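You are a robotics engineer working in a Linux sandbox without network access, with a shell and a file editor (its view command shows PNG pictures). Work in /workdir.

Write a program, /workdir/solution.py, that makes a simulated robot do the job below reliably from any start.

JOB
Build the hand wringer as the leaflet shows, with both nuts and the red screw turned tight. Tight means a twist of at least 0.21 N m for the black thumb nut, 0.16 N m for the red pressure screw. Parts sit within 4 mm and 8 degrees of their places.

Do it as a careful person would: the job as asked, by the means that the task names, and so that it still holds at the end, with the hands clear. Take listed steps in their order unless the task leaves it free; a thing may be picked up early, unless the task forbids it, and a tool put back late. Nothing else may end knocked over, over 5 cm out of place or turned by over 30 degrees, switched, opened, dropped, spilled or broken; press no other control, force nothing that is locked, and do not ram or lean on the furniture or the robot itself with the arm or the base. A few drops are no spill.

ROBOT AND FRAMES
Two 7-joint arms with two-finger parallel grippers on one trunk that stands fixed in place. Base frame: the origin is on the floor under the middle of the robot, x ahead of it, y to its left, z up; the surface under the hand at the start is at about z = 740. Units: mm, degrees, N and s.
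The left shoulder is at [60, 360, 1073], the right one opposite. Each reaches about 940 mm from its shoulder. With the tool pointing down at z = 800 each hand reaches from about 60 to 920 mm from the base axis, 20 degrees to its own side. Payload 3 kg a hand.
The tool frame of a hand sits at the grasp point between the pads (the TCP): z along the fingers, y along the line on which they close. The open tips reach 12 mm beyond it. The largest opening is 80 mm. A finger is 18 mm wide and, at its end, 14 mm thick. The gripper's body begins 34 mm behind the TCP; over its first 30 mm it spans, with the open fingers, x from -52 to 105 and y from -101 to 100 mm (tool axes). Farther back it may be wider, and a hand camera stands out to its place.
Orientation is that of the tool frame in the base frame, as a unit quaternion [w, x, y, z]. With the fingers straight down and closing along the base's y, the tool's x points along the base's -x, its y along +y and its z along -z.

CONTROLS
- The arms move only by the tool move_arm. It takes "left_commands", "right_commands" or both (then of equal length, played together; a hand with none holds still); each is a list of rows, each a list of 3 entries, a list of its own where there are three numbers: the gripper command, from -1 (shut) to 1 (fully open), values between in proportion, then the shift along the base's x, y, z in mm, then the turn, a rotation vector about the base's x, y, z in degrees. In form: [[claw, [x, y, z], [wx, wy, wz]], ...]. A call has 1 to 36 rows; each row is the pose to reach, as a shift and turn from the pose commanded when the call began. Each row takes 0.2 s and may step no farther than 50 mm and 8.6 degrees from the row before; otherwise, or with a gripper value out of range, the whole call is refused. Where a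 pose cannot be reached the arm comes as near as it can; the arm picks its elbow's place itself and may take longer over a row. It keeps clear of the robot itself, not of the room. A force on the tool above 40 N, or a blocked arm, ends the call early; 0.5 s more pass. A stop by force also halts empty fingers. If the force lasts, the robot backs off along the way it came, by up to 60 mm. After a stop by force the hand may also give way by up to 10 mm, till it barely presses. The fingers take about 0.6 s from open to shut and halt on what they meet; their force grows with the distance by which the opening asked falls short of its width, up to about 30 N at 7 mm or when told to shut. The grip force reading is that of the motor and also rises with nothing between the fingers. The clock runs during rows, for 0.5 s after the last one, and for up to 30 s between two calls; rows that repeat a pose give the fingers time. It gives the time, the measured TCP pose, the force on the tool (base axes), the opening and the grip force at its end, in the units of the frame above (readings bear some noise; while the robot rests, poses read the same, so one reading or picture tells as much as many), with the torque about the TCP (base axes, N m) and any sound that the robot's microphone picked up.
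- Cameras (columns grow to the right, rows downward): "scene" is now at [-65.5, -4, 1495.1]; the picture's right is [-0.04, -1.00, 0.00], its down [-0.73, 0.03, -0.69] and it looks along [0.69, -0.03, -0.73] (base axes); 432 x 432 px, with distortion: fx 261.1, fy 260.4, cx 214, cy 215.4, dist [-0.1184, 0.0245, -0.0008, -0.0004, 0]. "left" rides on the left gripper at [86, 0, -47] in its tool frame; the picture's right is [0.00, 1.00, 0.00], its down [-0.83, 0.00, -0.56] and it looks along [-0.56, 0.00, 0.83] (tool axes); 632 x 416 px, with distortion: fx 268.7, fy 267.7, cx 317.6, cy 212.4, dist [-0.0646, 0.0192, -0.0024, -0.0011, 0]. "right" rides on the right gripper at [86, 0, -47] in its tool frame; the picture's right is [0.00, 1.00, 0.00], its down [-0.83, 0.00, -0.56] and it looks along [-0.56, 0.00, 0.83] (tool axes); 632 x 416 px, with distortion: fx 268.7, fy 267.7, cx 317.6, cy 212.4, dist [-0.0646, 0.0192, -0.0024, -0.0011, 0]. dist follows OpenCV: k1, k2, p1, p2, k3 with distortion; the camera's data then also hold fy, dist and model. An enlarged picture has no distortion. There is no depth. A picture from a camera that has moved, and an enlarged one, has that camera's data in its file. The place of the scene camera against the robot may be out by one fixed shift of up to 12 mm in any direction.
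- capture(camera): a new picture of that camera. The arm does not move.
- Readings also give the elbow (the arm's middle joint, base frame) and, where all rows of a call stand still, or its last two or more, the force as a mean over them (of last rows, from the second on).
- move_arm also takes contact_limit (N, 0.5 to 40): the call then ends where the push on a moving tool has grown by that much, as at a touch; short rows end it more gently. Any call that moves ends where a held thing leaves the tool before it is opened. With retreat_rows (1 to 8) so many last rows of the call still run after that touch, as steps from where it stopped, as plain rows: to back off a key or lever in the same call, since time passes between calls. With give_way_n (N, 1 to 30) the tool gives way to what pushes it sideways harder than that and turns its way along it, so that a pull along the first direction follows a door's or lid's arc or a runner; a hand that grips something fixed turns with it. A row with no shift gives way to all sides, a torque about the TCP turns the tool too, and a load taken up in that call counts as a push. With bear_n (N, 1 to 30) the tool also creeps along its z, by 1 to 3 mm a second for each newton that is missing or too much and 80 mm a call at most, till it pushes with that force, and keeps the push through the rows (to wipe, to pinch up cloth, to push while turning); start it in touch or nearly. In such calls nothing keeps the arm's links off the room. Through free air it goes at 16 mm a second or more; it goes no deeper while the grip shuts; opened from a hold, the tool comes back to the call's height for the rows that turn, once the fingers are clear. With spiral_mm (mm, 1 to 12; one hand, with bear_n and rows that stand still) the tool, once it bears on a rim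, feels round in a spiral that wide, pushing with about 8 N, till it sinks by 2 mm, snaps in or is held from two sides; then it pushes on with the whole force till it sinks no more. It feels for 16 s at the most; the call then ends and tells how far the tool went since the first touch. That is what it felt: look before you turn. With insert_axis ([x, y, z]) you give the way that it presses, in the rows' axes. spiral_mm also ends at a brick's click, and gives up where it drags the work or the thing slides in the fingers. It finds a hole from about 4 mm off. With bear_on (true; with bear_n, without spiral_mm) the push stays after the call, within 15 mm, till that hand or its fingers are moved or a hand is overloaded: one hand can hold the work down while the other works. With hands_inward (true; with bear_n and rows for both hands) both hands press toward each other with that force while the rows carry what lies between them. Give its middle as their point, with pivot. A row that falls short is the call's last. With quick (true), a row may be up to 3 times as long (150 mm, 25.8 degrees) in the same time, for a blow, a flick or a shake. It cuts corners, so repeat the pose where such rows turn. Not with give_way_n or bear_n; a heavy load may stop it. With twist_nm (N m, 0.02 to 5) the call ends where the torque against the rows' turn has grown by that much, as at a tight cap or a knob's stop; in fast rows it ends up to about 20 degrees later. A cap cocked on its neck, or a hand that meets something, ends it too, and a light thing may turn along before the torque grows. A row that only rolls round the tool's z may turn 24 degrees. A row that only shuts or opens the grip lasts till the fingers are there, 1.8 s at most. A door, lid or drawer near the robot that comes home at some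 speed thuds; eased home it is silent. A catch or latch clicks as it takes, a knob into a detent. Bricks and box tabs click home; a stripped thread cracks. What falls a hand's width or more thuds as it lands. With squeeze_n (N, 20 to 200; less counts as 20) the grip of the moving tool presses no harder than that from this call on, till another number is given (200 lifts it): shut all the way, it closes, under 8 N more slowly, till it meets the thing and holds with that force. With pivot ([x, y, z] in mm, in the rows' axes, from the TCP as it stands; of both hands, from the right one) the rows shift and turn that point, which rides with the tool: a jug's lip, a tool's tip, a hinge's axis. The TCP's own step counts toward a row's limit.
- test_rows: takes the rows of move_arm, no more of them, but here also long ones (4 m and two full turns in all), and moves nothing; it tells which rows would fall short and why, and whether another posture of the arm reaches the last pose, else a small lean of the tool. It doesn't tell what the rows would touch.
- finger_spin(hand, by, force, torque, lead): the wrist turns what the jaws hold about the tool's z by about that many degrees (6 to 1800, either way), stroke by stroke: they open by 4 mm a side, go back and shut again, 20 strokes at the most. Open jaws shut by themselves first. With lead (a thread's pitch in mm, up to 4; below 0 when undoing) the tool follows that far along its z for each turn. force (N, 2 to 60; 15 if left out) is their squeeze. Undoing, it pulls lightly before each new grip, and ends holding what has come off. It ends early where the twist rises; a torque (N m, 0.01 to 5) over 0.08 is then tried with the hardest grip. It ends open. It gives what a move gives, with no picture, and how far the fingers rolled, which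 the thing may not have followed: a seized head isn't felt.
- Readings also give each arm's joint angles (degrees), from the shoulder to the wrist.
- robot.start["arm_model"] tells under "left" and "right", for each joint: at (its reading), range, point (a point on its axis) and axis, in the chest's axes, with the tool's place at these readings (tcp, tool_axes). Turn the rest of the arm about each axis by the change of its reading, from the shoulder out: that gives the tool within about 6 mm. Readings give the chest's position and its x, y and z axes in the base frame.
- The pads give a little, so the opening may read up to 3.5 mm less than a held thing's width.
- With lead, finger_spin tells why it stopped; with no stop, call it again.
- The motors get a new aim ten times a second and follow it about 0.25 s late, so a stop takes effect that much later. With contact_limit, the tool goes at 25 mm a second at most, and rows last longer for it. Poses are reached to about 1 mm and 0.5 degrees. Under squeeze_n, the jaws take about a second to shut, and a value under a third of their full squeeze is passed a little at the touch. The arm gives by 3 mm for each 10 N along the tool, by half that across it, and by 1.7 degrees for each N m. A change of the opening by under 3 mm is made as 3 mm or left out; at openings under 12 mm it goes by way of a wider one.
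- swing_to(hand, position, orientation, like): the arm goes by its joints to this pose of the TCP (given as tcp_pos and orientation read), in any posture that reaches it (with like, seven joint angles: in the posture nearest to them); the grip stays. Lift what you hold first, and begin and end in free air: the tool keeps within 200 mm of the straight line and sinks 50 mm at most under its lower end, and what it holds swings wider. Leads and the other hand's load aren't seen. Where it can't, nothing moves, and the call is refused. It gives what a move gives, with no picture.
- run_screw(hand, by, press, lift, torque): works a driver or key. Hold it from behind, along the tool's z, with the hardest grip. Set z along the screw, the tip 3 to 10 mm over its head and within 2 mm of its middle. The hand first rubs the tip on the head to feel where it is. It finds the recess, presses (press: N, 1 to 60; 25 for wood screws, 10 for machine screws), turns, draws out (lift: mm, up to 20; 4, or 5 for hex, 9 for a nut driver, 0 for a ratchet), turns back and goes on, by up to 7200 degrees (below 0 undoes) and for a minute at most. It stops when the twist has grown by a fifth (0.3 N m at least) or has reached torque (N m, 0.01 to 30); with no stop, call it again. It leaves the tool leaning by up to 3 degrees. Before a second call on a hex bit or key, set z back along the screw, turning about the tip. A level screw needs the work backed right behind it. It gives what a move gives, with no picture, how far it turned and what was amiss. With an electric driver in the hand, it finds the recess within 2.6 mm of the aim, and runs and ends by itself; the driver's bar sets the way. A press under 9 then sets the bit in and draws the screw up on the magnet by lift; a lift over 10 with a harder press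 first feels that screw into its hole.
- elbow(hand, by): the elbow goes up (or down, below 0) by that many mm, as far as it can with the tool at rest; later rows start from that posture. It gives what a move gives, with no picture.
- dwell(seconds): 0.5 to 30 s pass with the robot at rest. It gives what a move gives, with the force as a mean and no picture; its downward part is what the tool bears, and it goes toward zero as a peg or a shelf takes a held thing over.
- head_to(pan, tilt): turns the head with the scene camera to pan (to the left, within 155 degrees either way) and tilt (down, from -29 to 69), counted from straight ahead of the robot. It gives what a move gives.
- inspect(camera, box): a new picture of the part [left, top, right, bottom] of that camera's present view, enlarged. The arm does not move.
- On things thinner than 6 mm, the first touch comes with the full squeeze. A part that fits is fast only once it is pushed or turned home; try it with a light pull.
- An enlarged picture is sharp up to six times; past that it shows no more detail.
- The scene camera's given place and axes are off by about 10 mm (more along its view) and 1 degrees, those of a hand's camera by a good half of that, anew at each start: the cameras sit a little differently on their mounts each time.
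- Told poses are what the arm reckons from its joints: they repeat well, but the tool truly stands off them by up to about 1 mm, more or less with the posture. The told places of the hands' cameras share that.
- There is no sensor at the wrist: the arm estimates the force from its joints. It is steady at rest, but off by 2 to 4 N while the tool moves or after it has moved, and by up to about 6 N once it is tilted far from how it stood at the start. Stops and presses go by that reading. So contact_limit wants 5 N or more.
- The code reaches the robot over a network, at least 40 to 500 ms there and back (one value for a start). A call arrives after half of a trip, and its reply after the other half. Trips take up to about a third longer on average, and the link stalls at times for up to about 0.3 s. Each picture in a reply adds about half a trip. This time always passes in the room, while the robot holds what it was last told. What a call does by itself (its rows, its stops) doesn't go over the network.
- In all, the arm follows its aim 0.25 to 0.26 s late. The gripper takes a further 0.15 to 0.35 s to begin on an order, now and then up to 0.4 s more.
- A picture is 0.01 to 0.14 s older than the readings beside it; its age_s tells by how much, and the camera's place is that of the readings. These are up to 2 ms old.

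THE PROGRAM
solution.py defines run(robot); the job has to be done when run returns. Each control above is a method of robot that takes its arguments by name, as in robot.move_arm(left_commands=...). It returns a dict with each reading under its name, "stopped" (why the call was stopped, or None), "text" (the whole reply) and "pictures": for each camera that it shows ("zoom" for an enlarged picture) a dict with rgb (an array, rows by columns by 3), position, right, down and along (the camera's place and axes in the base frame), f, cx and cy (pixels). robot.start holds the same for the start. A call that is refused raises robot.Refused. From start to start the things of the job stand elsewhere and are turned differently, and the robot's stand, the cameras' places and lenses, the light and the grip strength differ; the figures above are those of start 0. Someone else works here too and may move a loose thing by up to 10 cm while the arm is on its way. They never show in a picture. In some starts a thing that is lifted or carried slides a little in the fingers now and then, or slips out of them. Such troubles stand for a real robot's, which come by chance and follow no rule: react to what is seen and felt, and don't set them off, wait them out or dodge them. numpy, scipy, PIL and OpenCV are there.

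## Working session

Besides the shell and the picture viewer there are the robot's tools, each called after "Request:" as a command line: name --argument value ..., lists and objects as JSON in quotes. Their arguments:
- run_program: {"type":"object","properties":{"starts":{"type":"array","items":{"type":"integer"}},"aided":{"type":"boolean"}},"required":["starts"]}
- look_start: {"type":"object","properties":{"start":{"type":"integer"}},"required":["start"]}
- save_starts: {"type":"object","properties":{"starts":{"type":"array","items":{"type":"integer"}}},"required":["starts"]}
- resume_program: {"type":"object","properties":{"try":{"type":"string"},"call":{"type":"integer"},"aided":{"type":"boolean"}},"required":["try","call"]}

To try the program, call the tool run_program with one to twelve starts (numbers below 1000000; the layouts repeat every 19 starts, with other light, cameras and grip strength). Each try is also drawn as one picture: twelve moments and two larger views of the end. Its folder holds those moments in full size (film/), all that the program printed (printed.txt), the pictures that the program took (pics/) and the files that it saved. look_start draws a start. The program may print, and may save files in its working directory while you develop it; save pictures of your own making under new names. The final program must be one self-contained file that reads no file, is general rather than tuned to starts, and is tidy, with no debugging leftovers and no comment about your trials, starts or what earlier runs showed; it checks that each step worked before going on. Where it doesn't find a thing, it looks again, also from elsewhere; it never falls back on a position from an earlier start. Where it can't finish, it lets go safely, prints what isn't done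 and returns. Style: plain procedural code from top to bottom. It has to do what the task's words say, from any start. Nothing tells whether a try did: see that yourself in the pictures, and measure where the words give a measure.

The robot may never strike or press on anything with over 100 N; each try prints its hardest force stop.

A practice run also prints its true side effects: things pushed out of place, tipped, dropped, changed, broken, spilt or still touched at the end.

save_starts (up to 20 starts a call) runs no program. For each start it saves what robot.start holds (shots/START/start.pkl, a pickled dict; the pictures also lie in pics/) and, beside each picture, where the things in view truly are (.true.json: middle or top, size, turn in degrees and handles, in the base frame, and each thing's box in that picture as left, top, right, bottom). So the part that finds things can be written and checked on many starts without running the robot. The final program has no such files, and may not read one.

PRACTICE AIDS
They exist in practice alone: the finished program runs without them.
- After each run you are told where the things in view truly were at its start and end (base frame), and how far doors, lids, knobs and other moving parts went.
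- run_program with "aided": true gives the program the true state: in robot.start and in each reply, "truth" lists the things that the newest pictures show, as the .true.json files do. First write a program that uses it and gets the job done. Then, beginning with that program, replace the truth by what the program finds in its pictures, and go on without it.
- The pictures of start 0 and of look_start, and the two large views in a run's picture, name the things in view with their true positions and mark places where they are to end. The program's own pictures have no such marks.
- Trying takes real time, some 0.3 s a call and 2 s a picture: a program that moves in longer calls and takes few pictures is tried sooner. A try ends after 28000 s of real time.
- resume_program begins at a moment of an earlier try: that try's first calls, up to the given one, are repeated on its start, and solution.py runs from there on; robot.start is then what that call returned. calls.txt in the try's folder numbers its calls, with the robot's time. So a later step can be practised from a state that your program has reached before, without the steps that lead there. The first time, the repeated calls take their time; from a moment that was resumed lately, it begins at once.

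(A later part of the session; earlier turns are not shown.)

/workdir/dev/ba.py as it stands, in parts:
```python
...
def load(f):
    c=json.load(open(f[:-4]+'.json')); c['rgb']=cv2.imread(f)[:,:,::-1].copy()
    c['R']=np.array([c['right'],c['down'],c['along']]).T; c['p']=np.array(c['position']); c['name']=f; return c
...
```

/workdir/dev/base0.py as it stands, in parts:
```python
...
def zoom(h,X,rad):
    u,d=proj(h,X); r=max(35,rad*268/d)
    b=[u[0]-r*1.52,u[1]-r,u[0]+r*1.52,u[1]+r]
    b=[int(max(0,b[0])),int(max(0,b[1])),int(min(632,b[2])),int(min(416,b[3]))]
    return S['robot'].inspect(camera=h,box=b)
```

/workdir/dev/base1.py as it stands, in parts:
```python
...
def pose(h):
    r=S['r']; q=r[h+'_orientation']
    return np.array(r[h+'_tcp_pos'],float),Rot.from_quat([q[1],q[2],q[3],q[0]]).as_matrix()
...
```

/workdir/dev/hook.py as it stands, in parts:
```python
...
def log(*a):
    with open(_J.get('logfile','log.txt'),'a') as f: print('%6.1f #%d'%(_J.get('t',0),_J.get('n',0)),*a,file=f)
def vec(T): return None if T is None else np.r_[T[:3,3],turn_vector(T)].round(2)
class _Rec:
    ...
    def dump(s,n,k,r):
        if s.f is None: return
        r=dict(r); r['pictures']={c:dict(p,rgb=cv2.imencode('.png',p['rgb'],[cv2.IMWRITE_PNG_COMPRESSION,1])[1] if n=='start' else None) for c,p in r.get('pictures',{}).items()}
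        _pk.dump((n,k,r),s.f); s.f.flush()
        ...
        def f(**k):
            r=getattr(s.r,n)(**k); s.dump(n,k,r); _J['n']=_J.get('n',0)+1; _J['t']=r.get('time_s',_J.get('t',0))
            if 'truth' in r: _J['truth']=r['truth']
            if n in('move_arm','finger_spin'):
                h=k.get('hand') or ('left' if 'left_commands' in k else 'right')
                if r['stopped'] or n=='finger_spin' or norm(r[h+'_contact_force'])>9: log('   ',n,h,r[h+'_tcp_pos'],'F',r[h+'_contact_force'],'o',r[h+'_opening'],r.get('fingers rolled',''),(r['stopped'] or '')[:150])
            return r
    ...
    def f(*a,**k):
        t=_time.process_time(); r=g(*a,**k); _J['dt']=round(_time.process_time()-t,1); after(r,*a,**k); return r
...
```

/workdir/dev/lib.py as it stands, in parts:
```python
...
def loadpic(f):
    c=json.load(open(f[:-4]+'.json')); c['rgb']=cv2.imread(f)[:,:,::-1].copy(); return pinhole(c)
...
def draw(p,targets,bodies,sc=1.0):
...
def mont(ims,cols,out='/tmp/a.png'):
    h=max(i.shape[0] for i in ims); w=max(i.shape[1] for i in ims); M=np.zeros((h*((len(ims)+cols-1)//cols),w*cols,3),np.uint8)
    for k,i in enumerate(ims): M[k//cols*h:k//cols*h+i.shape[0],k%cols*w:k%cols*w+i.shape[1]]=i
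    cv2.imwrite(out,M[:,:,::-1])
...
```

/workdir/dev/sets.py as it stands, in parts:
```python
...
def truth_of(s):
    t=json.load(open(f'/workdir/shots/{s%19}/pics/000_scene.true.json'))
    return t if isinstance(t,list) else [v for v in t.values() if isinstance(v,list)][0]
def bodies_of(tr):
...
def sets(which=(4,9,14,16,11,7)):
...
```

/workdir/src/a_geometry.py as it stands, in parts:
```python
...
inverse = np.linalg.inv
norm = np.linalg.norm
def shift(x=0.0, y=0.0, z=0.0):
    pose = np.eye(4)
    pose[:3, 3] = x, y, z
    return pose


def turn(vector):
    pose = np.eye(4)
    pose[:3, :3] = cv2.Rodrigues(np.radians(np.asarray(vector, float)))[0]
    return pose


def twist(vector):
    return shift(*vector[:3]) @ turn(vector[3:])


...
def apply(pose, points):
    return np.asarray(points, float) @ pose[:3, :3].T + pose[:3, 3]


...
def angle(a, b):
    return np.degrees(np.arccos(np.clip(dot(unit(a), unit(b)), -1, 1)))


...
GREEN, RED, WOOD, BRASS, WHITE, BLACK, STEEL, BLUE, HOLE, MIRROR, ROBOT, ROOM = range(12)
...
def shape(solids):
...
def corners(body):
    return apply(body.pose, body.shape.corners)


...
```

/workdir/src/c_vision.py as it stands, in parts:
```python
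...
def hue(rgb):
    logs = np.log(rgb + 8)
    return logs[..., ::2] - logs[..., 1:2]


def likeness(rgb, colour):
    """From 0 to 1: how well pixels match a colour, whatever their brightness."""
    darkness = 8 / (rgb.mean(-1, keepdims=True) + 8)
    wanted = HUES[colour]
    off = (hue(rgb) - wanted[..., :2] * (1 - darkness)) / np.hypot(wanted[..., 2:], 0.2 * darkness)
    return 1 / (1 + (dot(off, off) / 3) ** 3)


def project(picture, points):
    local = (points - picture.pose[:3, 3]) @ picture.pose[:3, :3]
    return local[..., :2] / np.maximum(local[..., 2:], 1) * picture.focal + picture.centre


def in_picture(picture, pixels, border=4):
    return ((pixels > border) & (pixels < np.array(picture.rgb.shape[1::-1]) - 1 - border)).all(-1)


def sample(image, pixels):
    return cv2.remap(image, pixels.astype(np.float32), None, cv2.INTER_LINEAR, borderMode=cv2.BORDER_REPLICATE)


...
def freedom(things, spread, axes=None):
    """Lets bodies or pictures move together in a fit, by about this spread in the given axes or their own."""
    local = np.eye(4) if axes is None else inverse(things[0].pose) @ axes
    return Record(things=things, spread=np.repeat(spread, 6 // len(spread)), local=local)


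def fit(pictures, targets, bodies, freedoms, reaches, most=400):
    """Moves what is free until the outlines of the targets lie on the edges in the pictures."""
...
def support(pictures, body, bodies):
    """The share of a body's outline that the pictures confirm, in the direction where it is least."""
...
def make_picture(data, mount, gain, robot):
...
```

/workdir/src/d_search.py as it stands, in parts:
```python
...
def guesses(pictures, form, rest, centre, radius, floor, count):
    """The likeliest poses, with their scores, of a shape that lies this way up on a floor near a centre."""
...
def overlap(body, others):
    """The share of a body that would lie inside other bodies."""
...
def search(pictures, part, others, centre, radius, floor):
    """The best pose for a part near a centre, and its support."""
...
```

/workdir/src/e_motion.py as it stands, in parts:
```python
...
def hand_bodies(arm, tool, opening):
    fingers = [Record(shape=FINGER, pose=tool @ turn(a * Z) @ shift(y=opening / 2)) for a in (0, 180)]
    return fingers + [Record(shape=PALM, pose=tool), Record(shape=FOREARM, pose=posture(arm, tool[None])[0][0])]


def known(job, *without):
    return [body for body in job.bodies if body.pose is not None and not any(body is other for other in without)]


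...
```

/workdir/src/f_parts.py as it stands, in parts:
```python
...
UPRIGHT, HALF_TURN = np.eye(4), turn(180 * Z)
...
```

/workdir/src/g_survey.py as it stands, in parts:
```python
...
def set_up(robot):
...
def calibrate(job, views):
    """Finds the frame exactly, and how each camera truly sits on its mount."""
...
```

```bash
cd /workdir; for s in 6 8 9 10 14 15 16 18; do echo == $s; cat runs/015_start$s/log.txt | cut -c1-250 | head -4; done; ls runs/015_start0 runs/015_start0/pics; cat runs/015_start0/calls.txt | cut -c1-150 | head -40; cat dev/t2.py
```

```text
== 6
   6.1 #5 frame [603.33  -1.38 749.     0.     0.     0.87] [0.95 1.   1.1 ] 3.2
  58.0 #30 calibrated [615.15   1.06 748.73   0.08  -0.01   0.05] (array([  1.69,   6.5 , -12.57,   0.07,  -0.34,  -0.08]), array([0.96, 1.  , 1.09])) (array([-8.42,  1.07, 11.12, -0.24,  0.69, -0.82]), array([0.94, 1.  , 1.1 ])) 1.3
  68.3 #37 scene [-19.04   3.57  11.89   0.53   0.92   0.4 ] 0.2
  68.3 #37 end cpu 8.870433067
== 8
   7.2 #5 frame [496.07 120.21 749.     0.     0.     0.56] [0.92 1.   1.15] 3.0
  61.5 #30 calibrated [515.68 100.01 748.04  -0.05  -0.07   0.06] (array([ 0.59,  2.18,  6.24, -0.38, -0.14, -0.07]), array([0.97, 1.  , 1.12])) (array([-2.59,  1.4 , -4.79, -0.19,  0.69, -0.11]), array([0.91, 1.  , 1.18])) 1.2
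  72.0 #37 scene [ 3.53  8.22 45.   -0.46  1.02 -0.2 ] 0.2
  72.0 #37 end cpu 8.607692057
== 9
   5.8 #5 frame [561.58  48.08 749.     0.     0.    -0.18] [0.98 1.   1.11] 3.0
  54.1 #30 calibrated [565.27  49.71 748.49  -0.03  -0.01  -0.01] (array([ 0.28, -0.55, -0.9 , -0.09, -0.05, -0.47]), array([0.96, 1.  , 1.13])) (array([-0.86,  4.93,  1.8 ,  0.61,  0.05,  0.15]), array([0.97, 1.  , 1.11])) 1.2
  63.7 #37 scene [-3.98 10.49  1.73  0.74  0.11  0.02] 0.2
  63.7 #37 end cpu 8.712619912
== 10
   7.0 #5 frame [557.11 -51.55 749.     0.     0.    -0.15] [1.02 1.   1.08] 3.0
  60.8 #30 calibrated [564.26 -49.77 749.43   0.05   0.13   0.07] (array([ 1.4 , -4.53, -8.83,  0.43, -0.67, -0.32]), array([1.  , 1.  , 1.12])) (array([ 0.71,  2.28, -4.16,  0.81,  0.22,  0.71]), array([1.04, 1.  , 1.05])) 1.3
  71.1 #37 scene [ 0.84  8.76  2.08  0.93 -0.17  0.19] 0.2
  71.1 #37 end cpu 8.914712318
== 14
   6.6 #5 frame [596.96  -1.02 749.     0.     0.    -0.27] [0.98 1.   1.09] 3.0
  57.2 #30 calibrated [614.94   0.33 748.52  -0.03   0.02  -0.03] (array([-0.65,  2.02, -4.64,  0.07,  0.66, -0.13]), array([0.98, 1.  , 1.13])) (array([ -0.08,   3.75, -12.25,   0.49,   0.64,   0.79]), array([0.99, 1.  , 1.09])) 1.3
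  67.3 #37 scene [-1.    0.75 26.18  0.17 -0.06 -0.36] 0.2
  67.3 #37 end cpu 8.693294217
== 15
   7.1 #5 frame [507.    11.71 749.     0.     0.    -0.59] [0.94 1.   1.13] 2.9
  63.9 #30 calibrated [515.72   0.31 748.21  -0.01  -0.06   0.06] (array([-3.93, -1.2 ,  7.82,  0.24,  0.21,  0.19]), array([0.96, 1.  , 1.15])) (array([-2.24, -0.24, -6.23, -0.14, -0.02,  0.27]), array([1.03, 1.  , 1.07])) 1.3
  75.2 #37 scene [19.45 14.    6.51  1.21 -0.56 -0.34] 0.2
  75.2 #37 end cpu 8.73139642
== 16
   6.2 #5 frame [513.72  -2.56 749.     0.     0.     0.08] [1.   1.   1.09] 2.9
  56.6 #30 calibrated [514.93   0.47 747.81   0.04   0.02   0.06] (array([ 6.27, -2.48, -6.8 ,  0.27, -0.51,  0.29]), array([1.02, 1.  , 1.12])) (array([ 0.9 ,  5.59,  5.3 , -0.35, -0.08,  0.44]), array([0.91, 1.  , 1.19])) 1.2
  66.5 #37 scene [-3.52 -0.73  6.43 -0.3  -0.01 -0.  ] 0.2
  66.5 #37 end cpu 8.673283338
== 18
   6.0 #5 frame [568.76  62.03 749.     0.     0.     1.16] [0.94 1.   1.1 ] 3.2
  56.6 #30 calibrated [565.46  50.71 747.71   0.03  -0.08   0.08] (array([ 1.05, -1.29,  4.71, -0.25, -0.35, -0.12]), array([0.93, 1.  , 1.1 ])) (array([-1.92, -1.25,  2.18, -0.15,  0.55,  0.34]), array([0.98, 1.  , 1.1 ])) 1.2
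  66.3 #37 scene [ 0.11 10.42  5.07  0.07  0.65  0.7 ] 0.2
  66.3 #37 end cpu 8.853461625
runs/015_start0:
calls.txt
film
film.png
log.txt
pics
printed.txt
solution.py

runs/015_start0/pics:
000_left.json
000_left.png
000_right.json
000_right.png
000_scene.json
000_scene.png
005_scene.json
005_scene.png
006_zoom.json
006_zoom.png
009_zoom.json
009_zoom.png
011_zoom.json
011_zoom.png
014_zoom.json
014_zoom.png
016_zoom.json
016_zoom.png
019_zoom.json
019_zoom.png
021_zoom.json
021_zoom.png
025_zoom.json
025_zoom.png
028_zoom.json
028_zoom.png
030_zoom.json
030_zoom.png
033_zoom.json
033_zoom.png
035_zoom.json
035_zoom.png
038_zoom.json
038_zoom.png
040_zoom.json
040_zoom.png
043_zoom.json
043_zoom.png
045_zoom.json
045_zoom.png
046_zoom.json
046_zoom.png
1 2.4 s move_arm
2 4.5 s move_arm
3 5.6 s head_to
4 5.7 s capture
5 5.8 s inspect
6 11.8 s move_arm
7 11.9 s inspect
8 15.8 s move_arm
9 15.8 s inspect
10 19.4 s move_arm
11 19.5 s inspect
12 22.1 s move_arm
13 22.1 s inspect
14 25.5 s move_arm
15 25.6 s inspect
16 29.2 s move_arm
17 29.3 s inspect
18 32.5 s move_arm
19 35.3 s move_arm
20 35.4 s inspect
21 39.2 s move_arm
22 39.2 s inspect
23 42.9 s move_arm
24 43.0 s inspect
25 45.7 s move_arm
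26 45.8 s inspect
27 49.2 s move_arm
28 49.3 s inspect
29 52.9 s move_arm
30 53.0 s inspect
31 56.6 s move_arm
32 56.7 s inspect
33 58.5 s move_arm
34 58.5 s inspect
35 61.8 s move_arm
36 61.9 s inspect
37 62.0 s inspect
exec(open('/workdir/dev/lib.py').read())
FR=frame_shape(); BD=board_shape(); ims=[]
I=np.eye(4)
KIT=dict(gutter=(gutter_shape(),[I]),crank=(roller_shape(1),[turn(78*Y),turn(-78*Y)]),apron=(apron_shape(),[I]),roller=(roller_shape(0),[I]),beam=(beam_shape(),[I]),bar=(bar_shape(),[I]),holder=(holder_shape(),[I]),
 block=(block_shape(),[I,turn(90*X),turn(90*Y),turn(180*X)]),spring=(spring_shape(),[I,turn(90*X)]),nut=(nut_shape(),[I,turn(90*X)]),screw=(screw_shape(),[turn(a*X) for a in (0,72,90,135,180)]))
out={}
for s in (4,9,14,16,11,7):
    F,D=pickle.load(open(f'runs/014_start{s}/data.pkl','rb'))
    for h in ('left','right'):
        frame=Record(shape=FR,pose=shift(F[0],F[1],749),name='frame'); 
        P=[mk(d['pic']) for d in D if d['tag']=='cal' and d['cam']==h]
        fit(P,[frame],[frame],[freedom([frame],(15,15,1,.1,.1,3)),freedom(P,(8,0.7))],(30,15,8,4,2))
        m=inverse(P[0].told)@P[0].pose
        S=[mk(d['pic'],mount=m) for d in D if d['tag'].startswith('survey') and d['cam']==h]
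        B=[frame,Record(shape=BD,pose=frame.pose,name='board')]
        for n in (['apron','apron','roller','block','block','spring','spring'] if h=='left' else ['bar','beam','gutter','holder','screw','nut','nut']):
            t=time.time(); part=Record(shape=KIT[n][0],rests=KIT[n][1],name=n)
            sc,part.pose=search(S,part,B,F[:2]+[-40,380 if h=='left' else -400],230,751)
            if part.pose is None: print(s,n,'none'); continue
            B.append(part); print(s,n,round(sc,2),(middle(part)-F).round(0),angle(part.pose[:3,2],Z).round(),round(time.time()-t,1),end=' | ')
        print()
        ims.append(draw(S[1],B[1:],B)); out[s,h]=(P,S,B)
pickle.dump(out,open('/tmp/t2.pkl','wb'))
mont(ims,3)
```

```bash
cd /workdir; cat runs/015_start0/printed.txt; ls -la runs/015_start*/rec.pkl runs/014_start4/ ; cat runs/015_start0/pics/009_zoom.json; du -sh runs; df -h /workdir | tail -1
```

```text
runs/014_start4/:
total 13992
drwxr-xr-x  4 agent agent     4096 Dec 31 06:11 .
drwxr-xr-x 32 agent agent     4096 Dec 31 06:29 ..
-rw-r--r--  1 agent agent      577 Jan  1  1970 calls.txt
-rw-r--r--  1 agent agent 13224875 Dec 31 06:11 data.pkl
drwxr-xr-x  2 agent agent     4096 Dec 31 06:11 film
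-rw-r--r--  1 agent agent  1073922 Jan  1  1970 film.png
drwxr-xr-x  2 agent agent     4096 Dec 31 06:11 pics
-rw-r--r--  1 agent agent        0 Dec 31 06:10 printed.txt
-rw-r--r--  1 agent agent     3634 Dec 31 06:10 solution.py
{"position": [271.4, 345.5, 1100.8], "right": [0.0025, 1.0, 0.0011], "down": [0.8811, -0.0027, 0.4731], "along": [0.4731, -0.0002, -0.8811], "f": 300.3, "cx": 314.6, "cy": 206.5, "age_s": 0.105}363M	runs
/dev/vda        252G  2.4G   79G   3% /ls: cannot access 'runs/015_start*/rec.pkl': No such file or directory
```

```bash
cd /workdir; cat > dev/s1.py <<'EOF'
exec(open('/workdir/dev/sets.py').read())
def load_survey(s,run='015'):
    st=pickle.load(open(f'/workdir/shots/{s}/start.pkl','rb'))
    job=set_up(Record(start=st))
    fs=sorted(glob.glob(f'/workdir/runs/{run}_start{s}/pics/*zoom.png'))
    l=open(f'/workdir/runs/{run}_start{s}/log.txt').readline(); v=np.array(l.split('[')[1].split(']')[0].split(),float)
    job.frame.pose=job.board.pose=twist(v)
    def P(f,arm):
        d=loadpic(f); p=make_picture(d,arm.camera.mount,arm.camera.gain,[]); p.robot=hand_bodies(arm,p.told@inverse(arm.camera.place),80); return p
    views=[[P(f,job.arms[0]) for f in fs[1:7]],[P(f,job.arms[1]) for f in fs[7:13]]]
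    calibrate(job,views)
    return job,views,[P(f,job.arms[1]) for f in fs[13:15]]
if __name__=='__main__' and sys.argv[0].endswith('s1.py'):
    job,views,L=load_survey(int(sys.argv[1]))
    mont([draw(p,[job.frame,job.board],[job.frame,job.board],0.75) for p in views[0]+views[1]+L],4)
EOF
python3 dev/s1.py 5
```

```text
(no output)
```

View /tmp/a.png

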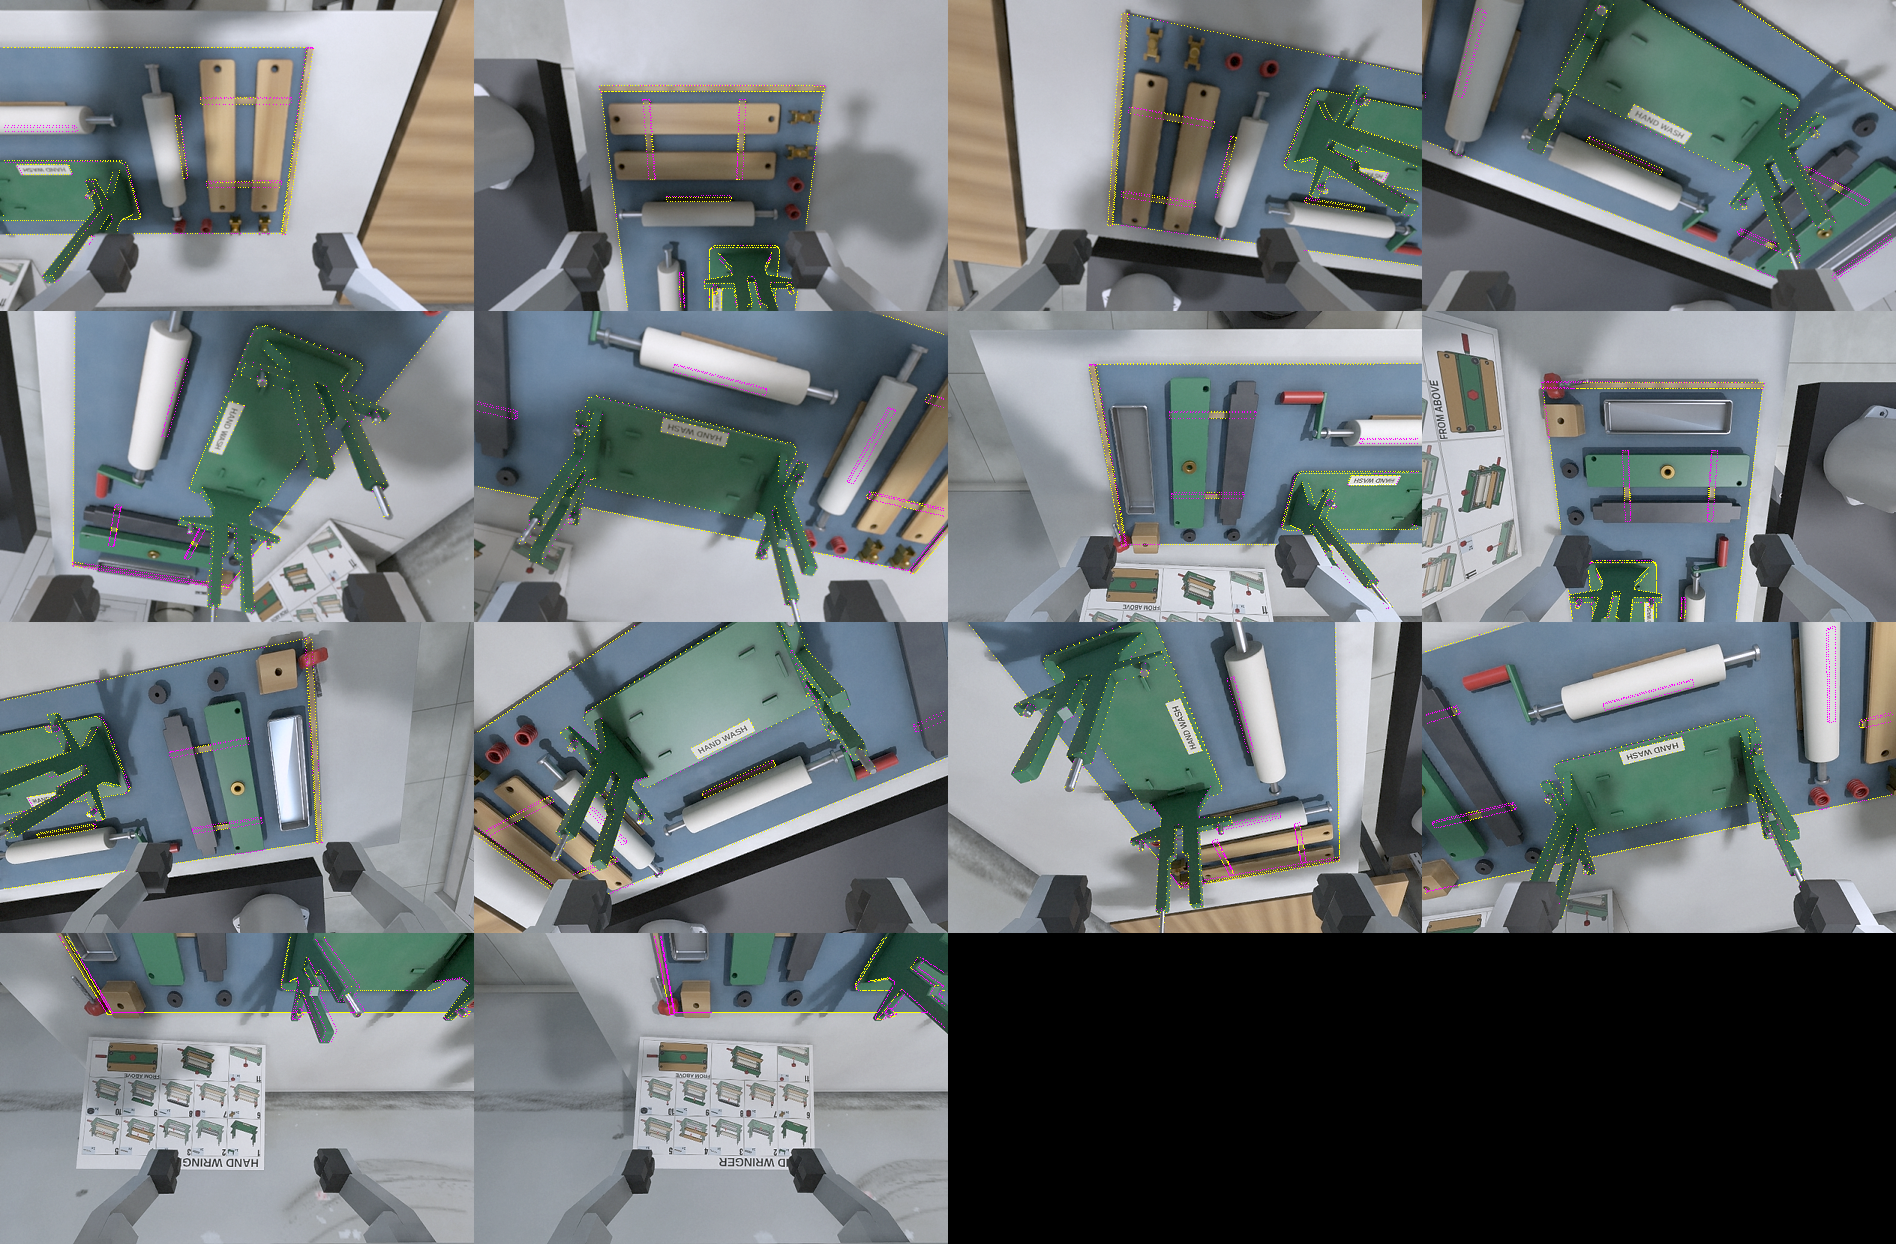

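```bash
cd /workdir; cat > dev/s2.py <<'EOF'
exec(open('/workdir/dev/s1.py').read())
TN={'pressure beam':'black pressure beam','top bar':'green top bar','thumb nut':'black thumb nut','pressure screw':'red pressure screw'}
def err(part,tr):
    c=[t for t in tr if t['name']==TN.get(part.name,part.name)]
    if part.pose is None: return 'NONE'
    if not c: return '?'
    pts=corners(part); m=(pts.min(0)+pts.max(0))/2
    t=min(c,key=lambda t:norm(m-t['centre'])); return '%.0f/t%.0f(%.0f)'%(norm(m-t['centre']),angle(part.pose[:3,2],Z),t['tilt'])
if sys.argv[0].endswith('s2.py'):
  ims=[]
  for s in map(int,sys.argv[1:]):
    job,views,L=load_survey(s); tr=truth_of(s); t=time.time(); out=[]
    for part in sorted([job.holder]+job.parts,key=lambda p:-np.prod(p.shape.high-p.shape.low)-1e5*(p is job.holder)):
        res=[search(P if 'crank' in part.name else P[:3],part,known(job),apply(job.frame.pose,job.board.shape.middle+(0,300*arm.side,0)),310,job.frame.pose[2,3]+2) for arm,P in zip(job.arms,views)]
        sc,part.pose=max(res,key=lambda r:r[0])
        out.append('%s %.2f(%.2f) %s'%(part.name.split()[-1],sc,min(r[0] for r in res),err(part,tr)))
    print(s,' | '.join(out),round(time.time()-t))
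    ims+=[draw(P[1],known(job)[2:],known(job)) for P in views]
    pickle.dump([b.pose for b in job.bodies],open(f'/tmp/poses{s}.pkl','wb'))
  mont(ims,4,'/tmp/a%s.png'%sys.argv[1])
EOF
export OMP_NUM_THREADS=1 OPENBLAS_NUM_THREADS=1; (python3 dev/s2.py 0 1 5 > /tmp/o1 &  python3 dev/s2.py 6 9 14 >/tmp/o2; wait); cat /tmp/o1 /tmp/o2
```

```text
0 roller 0.81(0.79) 4/t78(78) | roller 0.81(0.22) 1/t12(2) | bar 0.78(0.30) 2/t0(0) | gutter 0.76(0.11) 3/t2(0) | holder 0.45(0.35) 3/t1(0) | beam 0.55(0.06) 3/t1(0) | board 0.96(0.23) 1/t4(0) | board 0.95(0.23) 1/t1(0) | screw 0.61(0.43) 3/t6(0) | block 0.70(0.29) 4/t3(0) | block 0.64(0.29) 2/t1(0) | nut 0.76(0.17) 2/t1(0) | nut 0.75(0.17) 3/t1(0) | spring 0.87(0.23) 3/t2(0) | spring 0.82(0.23) 3/t2(0) 99
1 roller 0.82(0.78) 4/t78(78) | roller 0.85(0.28) 2/t1(2) | bar 0.79(0.24) 2/t2(0) | gutter 0.94(0.15) 2/t2(0) | holder 0.57(0.34) ? | beam 0.62(0.11) 2/t2(0) | board 0.98(0.36) 1/t3(0) | board 0.96(0.36) 1/t2(0) | screw 0.53(0.29) 3/t4(0) | block 0.77(0.31) 4/t21(24) | block 0.72(0.31) 2/t4(0) | nut 0.82(0.15) 2/t2(0) | nut 0.80(0.15) 2/t1(0) | spring 0.94(0.30) 3/t1(0) | spring 0.93(0.30) 2/t1(0) 92
5 roller 0.82(0.82) 5/t78(78) | roller 0.84(0.18) 1/t8(2) | bar 0.80(0.24) 2/t0(0) | gutter 0.93(0.14) 2/t2(0) | holder 0.99(0.33) 2/t0(0) | beam 0.17(0.08) 313/t17(0) | board 0.97(0.10) 2/t3(0) | board 0.95(0.10) 2/t1(0) | screw 0.77(0.24) 6/t85(90) | block 0.66(0.23) 1/t2(0) | block 0.64(0.23) 1/t6(0) | nut 0.90(0.06) 2/t1(0) | nut 0.85(0.06) 2/t1(0) | spring 0.85(0.21) 1/t1(0) | spring 0.73(0.21) 1/t2(0) 97
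6 roller 0.86(0.80) 5/t78(78) | roller 0.88(0.17) 0/t3(2) | bar 0.80(0.06) 3/t1(0) | gutter 0.93(0.18) 3/t2(0) | holder 0.97(0.36) ? | beam 0.63(0.12) 2/t2(0) | board 0.95(0.00) 2/t4(0) | board 0.95(0.00) 2/t2(0) | screw 0.80(0.34) 8/t88(90) | block 0.70(0.29) 0/t2(0) | block 0.66(0.29) 1/t3(0) | nut 0.89(0.03) 3/t1(0) | nut 0.82(0.03) 3/t2(0) | spring 0.95(0.18) 1/t2(0) | spring 0.87(0.18) 1/t2(0) 99
9 roller 0.84(0.80) 5/t78(78) | roller 0.90(0.23) 2/t3(2) | bar 0.80(0.21) 2/t1(0) | gutter 0.95(0.21) 1/t3(0) | holder 0.48(0.33) 2/t0(0) | beam 0.66(0.11) 1/t2(0) | board 0.95(0.15) 2/t2(0) | board 0.95(0.15) 2/t1(0) | screw 0.56(0.28) 2/t5(0) | block 0.73(0.25) 2/t2(0) | block 0.65(0.25) 1/t6(0) | nut 0.88(0.14) 1/t0(0) | nut 0.72(0.14) 2/t2(0) | spring 0.95(0.26) 2/t87(90) | spring 0.89(0.26) 2/t2(0) 91
14 roller 0.85(0.84) 5/t78(78) | roller 0.87(0.26) 1/t0(2) | bar 0.81(0.06) 2/t1(0) | gutter 0.99(0.31) 2/t1(0) | holder 0.87(0.33) 2/t1(0) | beam 0.75(0.12) 2/t3(0) | board 0.98(0.10) 1/t1(0) | board 0.97(0.10) 1/t2(0) | screw 0.83(0.30) 9/t70(71) | block 0.85(0.28) 4/t24(27) | block 0.69(0.28) 2/t3(0) | nut 0.82(0.24) 2/t1(0) | nut 0.74(0.24) 2/t1(0) | spring 0.96(0.19) 1/t1(0) | spring 0.93(0.19) 2/t2(0) 95
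```

```bash
cd /workdir; cat > /tmp/b.py <<'EOF'
exec(open('/workdir/dev/s2.py').read())
ims=[]
for s in (5,0):
    job,views,L=load_survey(s); B=bodies_of(truth_of(s)); b=[x for x in B if x.name=='beam'][0]; P=views[1][:3]
    fit(P,[b],B,[freedom([b],(6,12))],(7,4,2.5,1.5)); print(support(P,b,B))
    for p in P:
        ims.append(draw(p,[b],B)); 
        at=project(p,apply(b.pose,list(product((-12,0,12),range(-100,101,20),[13])))); c=sample(p.rgb,at[None])[0]; print(c.mean(0),hue(c).mean(0),hue(c).std(0),likeness(c,BLACK).mean())
    for p in P: ims.append(np.dstack([likeness(p.levels[0],BLACK)*255]*3).astype(np.uint8))
    print([(round(g[0],2),vec(g[1]).round()) for g in guesses(P,b.shape,UPRIGHT,apply(job.frame.pose,(-65,-320,0)),310,751,6)])
mont(ims,3)
EOF
python3 /tmp/b.py
```

```text
0.6198713844359699
[52.37 55.01 61.01] [-0.04  0.09] [0.01 0.01] 0.9999137414685952
[75.16 78.06 86.23] [-0.03  0.09] [0.01 0.01] 0.9997846660331414
[ 90.52  93.85 102.91] [-0.03  0.09] [0.01 0.01] 0.9995723016958145
[(np.float64(1.59), array([ 425., -256.,  751.,   -0.,   -0.,  -90.])), (np.float64(1.05), array([ 427., -434.,  751.,    0.,    0.,   90.])), (np.float64(1.01), array([ 411., -510.,  751.,   -0.,   -0.,  -90.])), (np.float64(0.99), array([ 459., -510.,  751.,   -0.,   -0.,  -90.])), (np.float64(0.88), array([253., -10., 751.,   0.,   0., 177.])), (np.float64(0.81), array([695., -10., 751.,   0.,   0., 138.]))]
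0.5542518802044851
[45.26 47.43 52.22] [-0.04  0.08] [0.01 0.01] 0.9997477432792354
[73.29 76.06 83.74] [-0.03  0.09] [0.01 0.01] 0.9998871051034942
[ 98.95 102.82 113.16] [-0.04  0.09] [0. 0.] 0.9999201547940734
[(np.float64(1.59), array([ 424., -256.,  751.,   -0.,   -0.,  -90.])), (np.float64(1.1), array([ 428., -432.,  751.,    0.,    0.,   90.])), (np.float64(0.87), array([ 412., -510.,  751.,   -0.,   -0.,  -90.])), (np.float64(0.86), array([ 390., -510.,  751.,   -0.,   -0.,  -90.])), (np.float64(0.83), array([ 254., -248.,  751.,    0.,    0.,  180.])), (np.float64(0.81), array([ 254., -296.,  751.,    0.,    0.,  180.]))]
```

View /tmp/a.png

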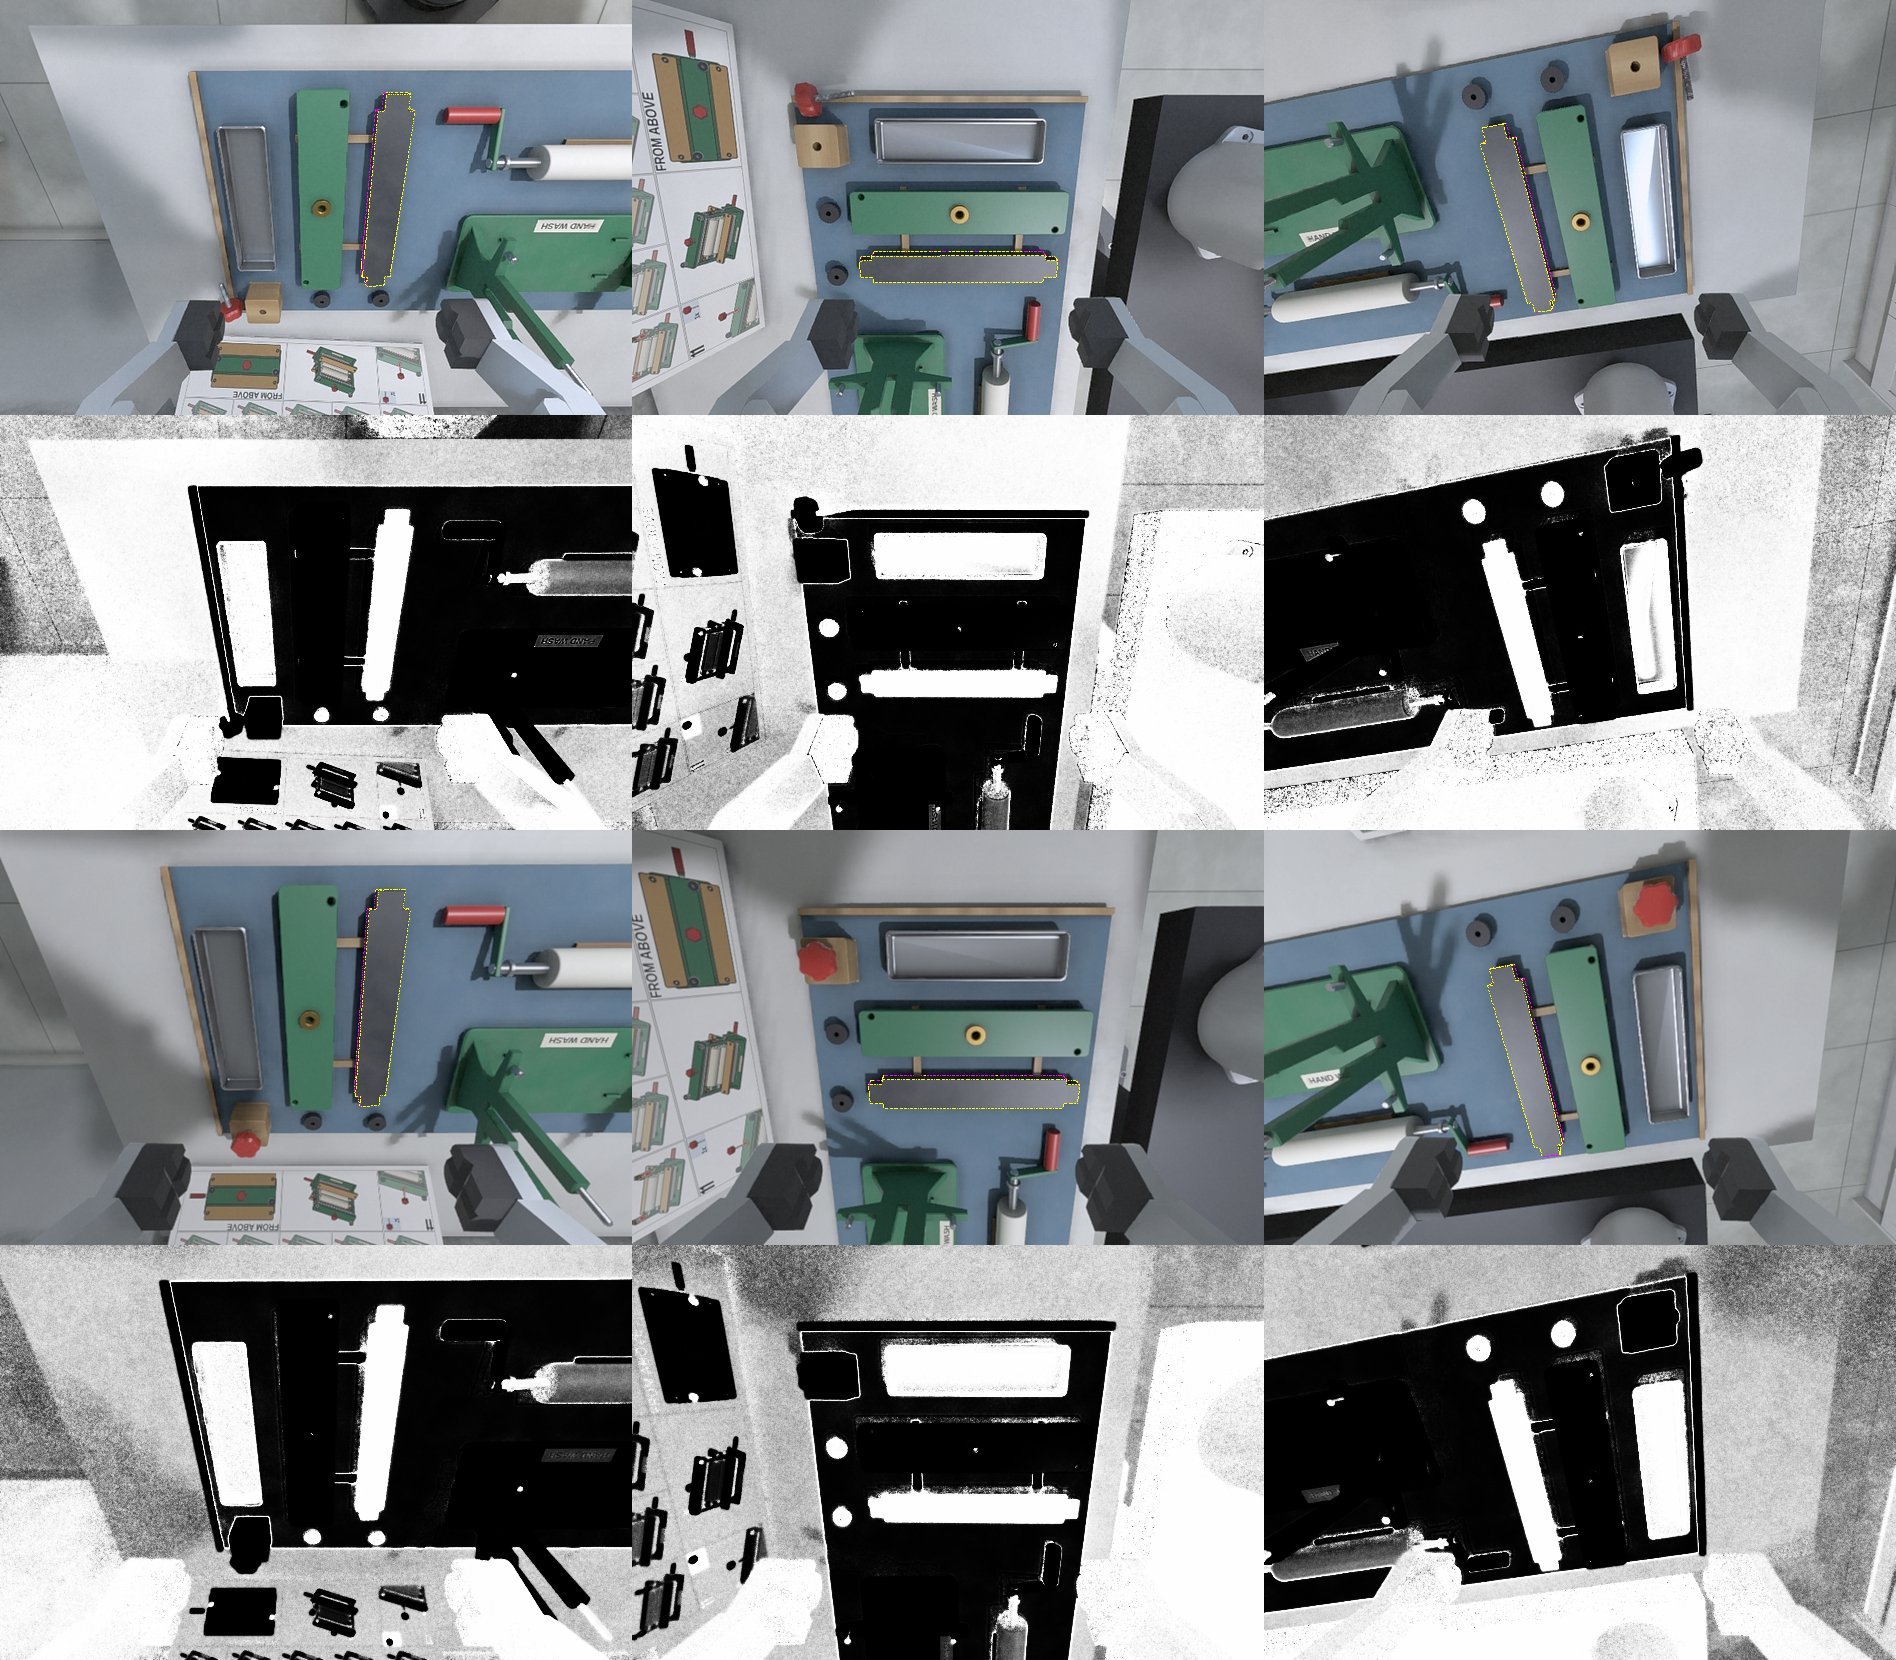

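```bash
cd /workdir; cat > /tmp/b.py <<'EOF'
exec(open('/workdir/dev/s2.py').read())
job,views,L=load_survey(5); P=views[1][:3]
for b,p in zip(job.bodies,pickle.load(open('/tmp/poses5.pkl','rb'))): b.pose=p
b=[x for x in job.parts if 'beam' in x.name][0]; b.pose=None; O=known(job)
g=guesses(P,b.shape,UPRIGHT,apply(job.frame.pose,job.board.shape.middle+(0,-300,0)),310,job.frame.pose[2,3]+2,6)
print([(round(g[0],2),vec(g[1]).round()) for g in g])
for sp in ((6,12),(6,6,3,2,2,12)):
  b.pose=g[0][1]; print(overlap(b,O))
  for r in (10,7,4,2.5,1.5):
    fit(P,[b],O,[freedom([b],sp)],(r,),250); print(r,vec(b.pose),support(P,b,O),overlap(b,O))
EOF
python3 /tmp/b.py
```

```text
[(np.float64(1.59), array([ 425., -256.,  751.,   -0.,   -0.,  -90.])), (np.float64(1.05), array([ 427., -434.,  751.,    0.,    0.,   90.])), (np.float64(1.01), array([ 411., -510.,  751.,   -0.,   -0.,  -90.])), (np.float64(0.99), array([ 459., -510.,  751.,   -0.,   -0.,  -90.])), (np.float64(0.89), array([253., -10., 751.,   0.,   0., 177.])), (np.float64(0.81), array([ 657., -364.,  751.,    0.,    0.,    3.]))]
0.041237113402061855
10 [ 425.67 -255.96  749.87    1.93    2.33  -89.9 ] 0.7280692959386296 0.041237113402061855
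7 [ 425.65 -255.3   749.07    4.79    5.14  -89.82] 0.6590020814621627 0.09278350515463918
4 [ 425.63 -252.96  746.25   15.03   16.17  -88.78] 0.6227979066374838 0.28865979381443296
2.5 [ 426.69 -251.9   743.14   14.15   13.43  -89.28] 0.4021353003832399 0.35051546391752575
1.5 [ 427.03 -247.97  742.7    27.27   27.3   -86.84] 0.2637255771256772 0.30927835051546393
0.041237113402061855
10 [ 425.66 -256.14  750.04    1.16    1.54  -89.91] 0.7395829607985074 0.041237113402061855
7 [ 425.66 -255.83  749.63    2.87    3.01  -89.94] 0.710055594027695 0.041237113402061855
4 [ 425.6  -255.27  748.67    5.      5.3   -89.84] 0.6133946165898723 0.16494845360824742
2.5 [ 425.37 -253.22  745.52   11.39   12.9   -89.11] 0.5634863369048574 0.30927835051546393
1.5 [ 425.55 -251.73  743.66   13.86   15.16  -88.99] 0.5260657232095214 0.31958762886597936
```

```bash
cd /workdir; cat > /tmp/b.py <<'EOF'
exec(open('/workdir/dev/s2.py').read())
def sweep(job,pictures,poses,lean):
    across,up=np.meshgrid(np.arange(-450,451,5),np.arange(10,270,5))
    grid=np.dstack([up*np.sin(np.radians(lean)),across,up*np.cos(np.radians(lean))])
    greys=[np.log(p.levels[1][...,0]+20) for p in pictures]
    best=(0,None)
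    for pose in poses:
        at=[project(p,apply(pose,grid)) for p in pictures]
        a,b=(sample(g,u/2) for g,u in zip(greys,at))
        a,b=(v-cv2.blur(v,(7,7)) for v in (a,b))
        agree=(2*a*b/(cv2.blur(a*a+b*b,(7,7))+0.005)*in_picture(pictures[0],at[0])*in_picture(pictures[1],at[1])).mean(0)
        agree=np.convolve(agree,np.ones(84)/84,'same')
        if agree.max()>best[0]: best=agree.max(),pose@shift(y=across[0,agree.argmax()])
    return best
for s in (0,1,3,5,6,8,9,10,14,15,16,18):
    job,views,L=load_survey(s); t=[t for t in truth_of(s) if 'leaflet' in t['name']][0]
    for lean in ((16,18,20,22,24,26) if s<2 else (20,)):
        t0=time.time()
        sc,p=sweep(job,L,[job.frame.pose@shift(x,-310,-9)@turn(a*Z) for x in range(110,300,5) for a in range(-20,21,2)],lean)
        T=shift(*t['centre'])@turn((t['yaw']+90)*Z)
        print(s,lean,round(sc,2),vec(inverse(job.frame.pose)@p).round()[[0,1,5]],vec(inverse(T)@p).round()[[0,1,5]],round(time.time()-t0,1))
print(t)
EOF
python3 /tmp/b.py
```

```text
0 16 0.44 [ 235. -330.    0.] [-62.  23.   0.] 1.0
0 18 0.48 [ 235. -335.    0.] [-62.  18.   0.] 0.9
0 20 0.53 [ 230. -340.    0.] [-67.  13.   0.] 0.9
0 22 0.57 [ 220. -340.    0.] [-77.  13.   0.] 0.9
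0 24 0.64 [ 215. -340.    0.] [-82.  13.   0.] 1.0
0 26 0.69 [ 210. -340.    0.] [-87.  13.   0.] 0.9
1 16 0.42 [ 215. -384.    8.] [-51.  -9.   3.] 0.9
1 18 0.46 [ 200. -380.    4.] [-66.  -3.  -1.] 0.9
1 20 0.51 [ 198. -385.    6.] [-69.  -8.   1.] 0.9
1 22 0.57 [ 193. -385.    6.] [-74.  -7.   1.] 0.9
1 24 0.62 [ 188. -385.    6.] [-79.  -7.   1.] 0.9
1 26 0.68 [ 180. -375.    4.] [-86.   4.  -1.] 0.9Traceback (most recent call last):
  File "/tmp/b.py", line 16, in <module>
    job,views,L=load_survey(s); t=[t for t in truth_of(s) if 'leaflet' in t['name']][0]
                                  ~~~~~~~~~~~~~~~~~~~~~~~~~~~~~~~~~~~~~~~~~~~~~~~~~~^^^
IndexError: list index out of range
```

```bash
cd /workdir; sed -i "s/(16,18,20,22,24,26) if s<2 else (20,)/(28,30,32,34,36,40) if s<2 else (30,)/; s/t=\[t for t in truth_of(s) if 'leaflet' in t\['name'\]\]\[0\]/t=([t for t in truth_of(s) if 'leaflet' in t['name']]+[dict(centre=(0,0,0),yaw=0)])[0]/" /tmp/b.py; python3 /tmp/b.py
```

```text
0 28 0.73 [ 205. -335.    0.] [-92.  18.   0.] 0.9
0 30 0.75 [ 200. -335.    0.] [-97.  18.   0.] 0.9
0 32 0.73 [ 190. -335.    0.] [-107.   17.    0.] 0.9
0 34 0.68 [ 185. -335.    0.] [-112.   17.    0.] 0.9
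0 36 0.63 [ 180. -335.    0.] [-117.   17.    0.] 1.0
0 40 0.55 [ 165. -335.    0.] [-132.   17.    0.] 0.9
1 28 0.73 [ 175. -375.    4.] [-91.   4.  -1.] 0.9
1 30 0.74 [ 170. -375.    4.] [-96.   5.  -1.] 0.9
1 32 0.74 [ 160. -375.    4.] [-106.    5.   -1.] 0.9
1 34 0.68 [ 155. -380.    4.] [-111.    1.   -1.] 0.9
1 36 0.63 [ 150. -380.    4.] [-116.    1.   -1.] 1.0
1 40 0.54 [ 134. -365.    4.] [-131.   18.   -1.] 1.0
3 30 0.73 [ 166. -320.    8.] [-319. -782.  -82.] 0.9
5 30 0.75 [ 197. -360.   -4.] [-96.   1.   0.] 1.0
6 30 0.75 [ 144. -395.   -4.] [-394. -760.  -94.] 0.9
8 30 0.77 [ 172. -320.   10.] [-96.   4.   0.] 0.9
9 30 0.73 [ 189. -330.   -2.] [-280. -755.  -92.] 0.8
10 30 0.77 [ 181. -295.   -4.] [-345. -746.  -94.] 0.9
14 30 0.76 [ 163. -370.   -2.] [-370. -778.  -92.] 0.9
15 30 0.76 [ 185. -245.    0.] [-97.  17.  -1.] 0.9
16 30 0.73 [ 205. -280.   -0.] [-279. -720.  -90.] 0.9
18 30 0.74 [ 162. -364.   -8.] [-95.   4.   0.] 0.9
{'name': 'wringer leaflet', 'centre': [822.0, -331.0, 873.0], 'size': [420.0, 193.0, 265.0], 'yaw': -98.0, 'tilt': 0, 'foot_top_z': [740.0, 1005.0], 'box': [253, 63, 379, 158]}
```

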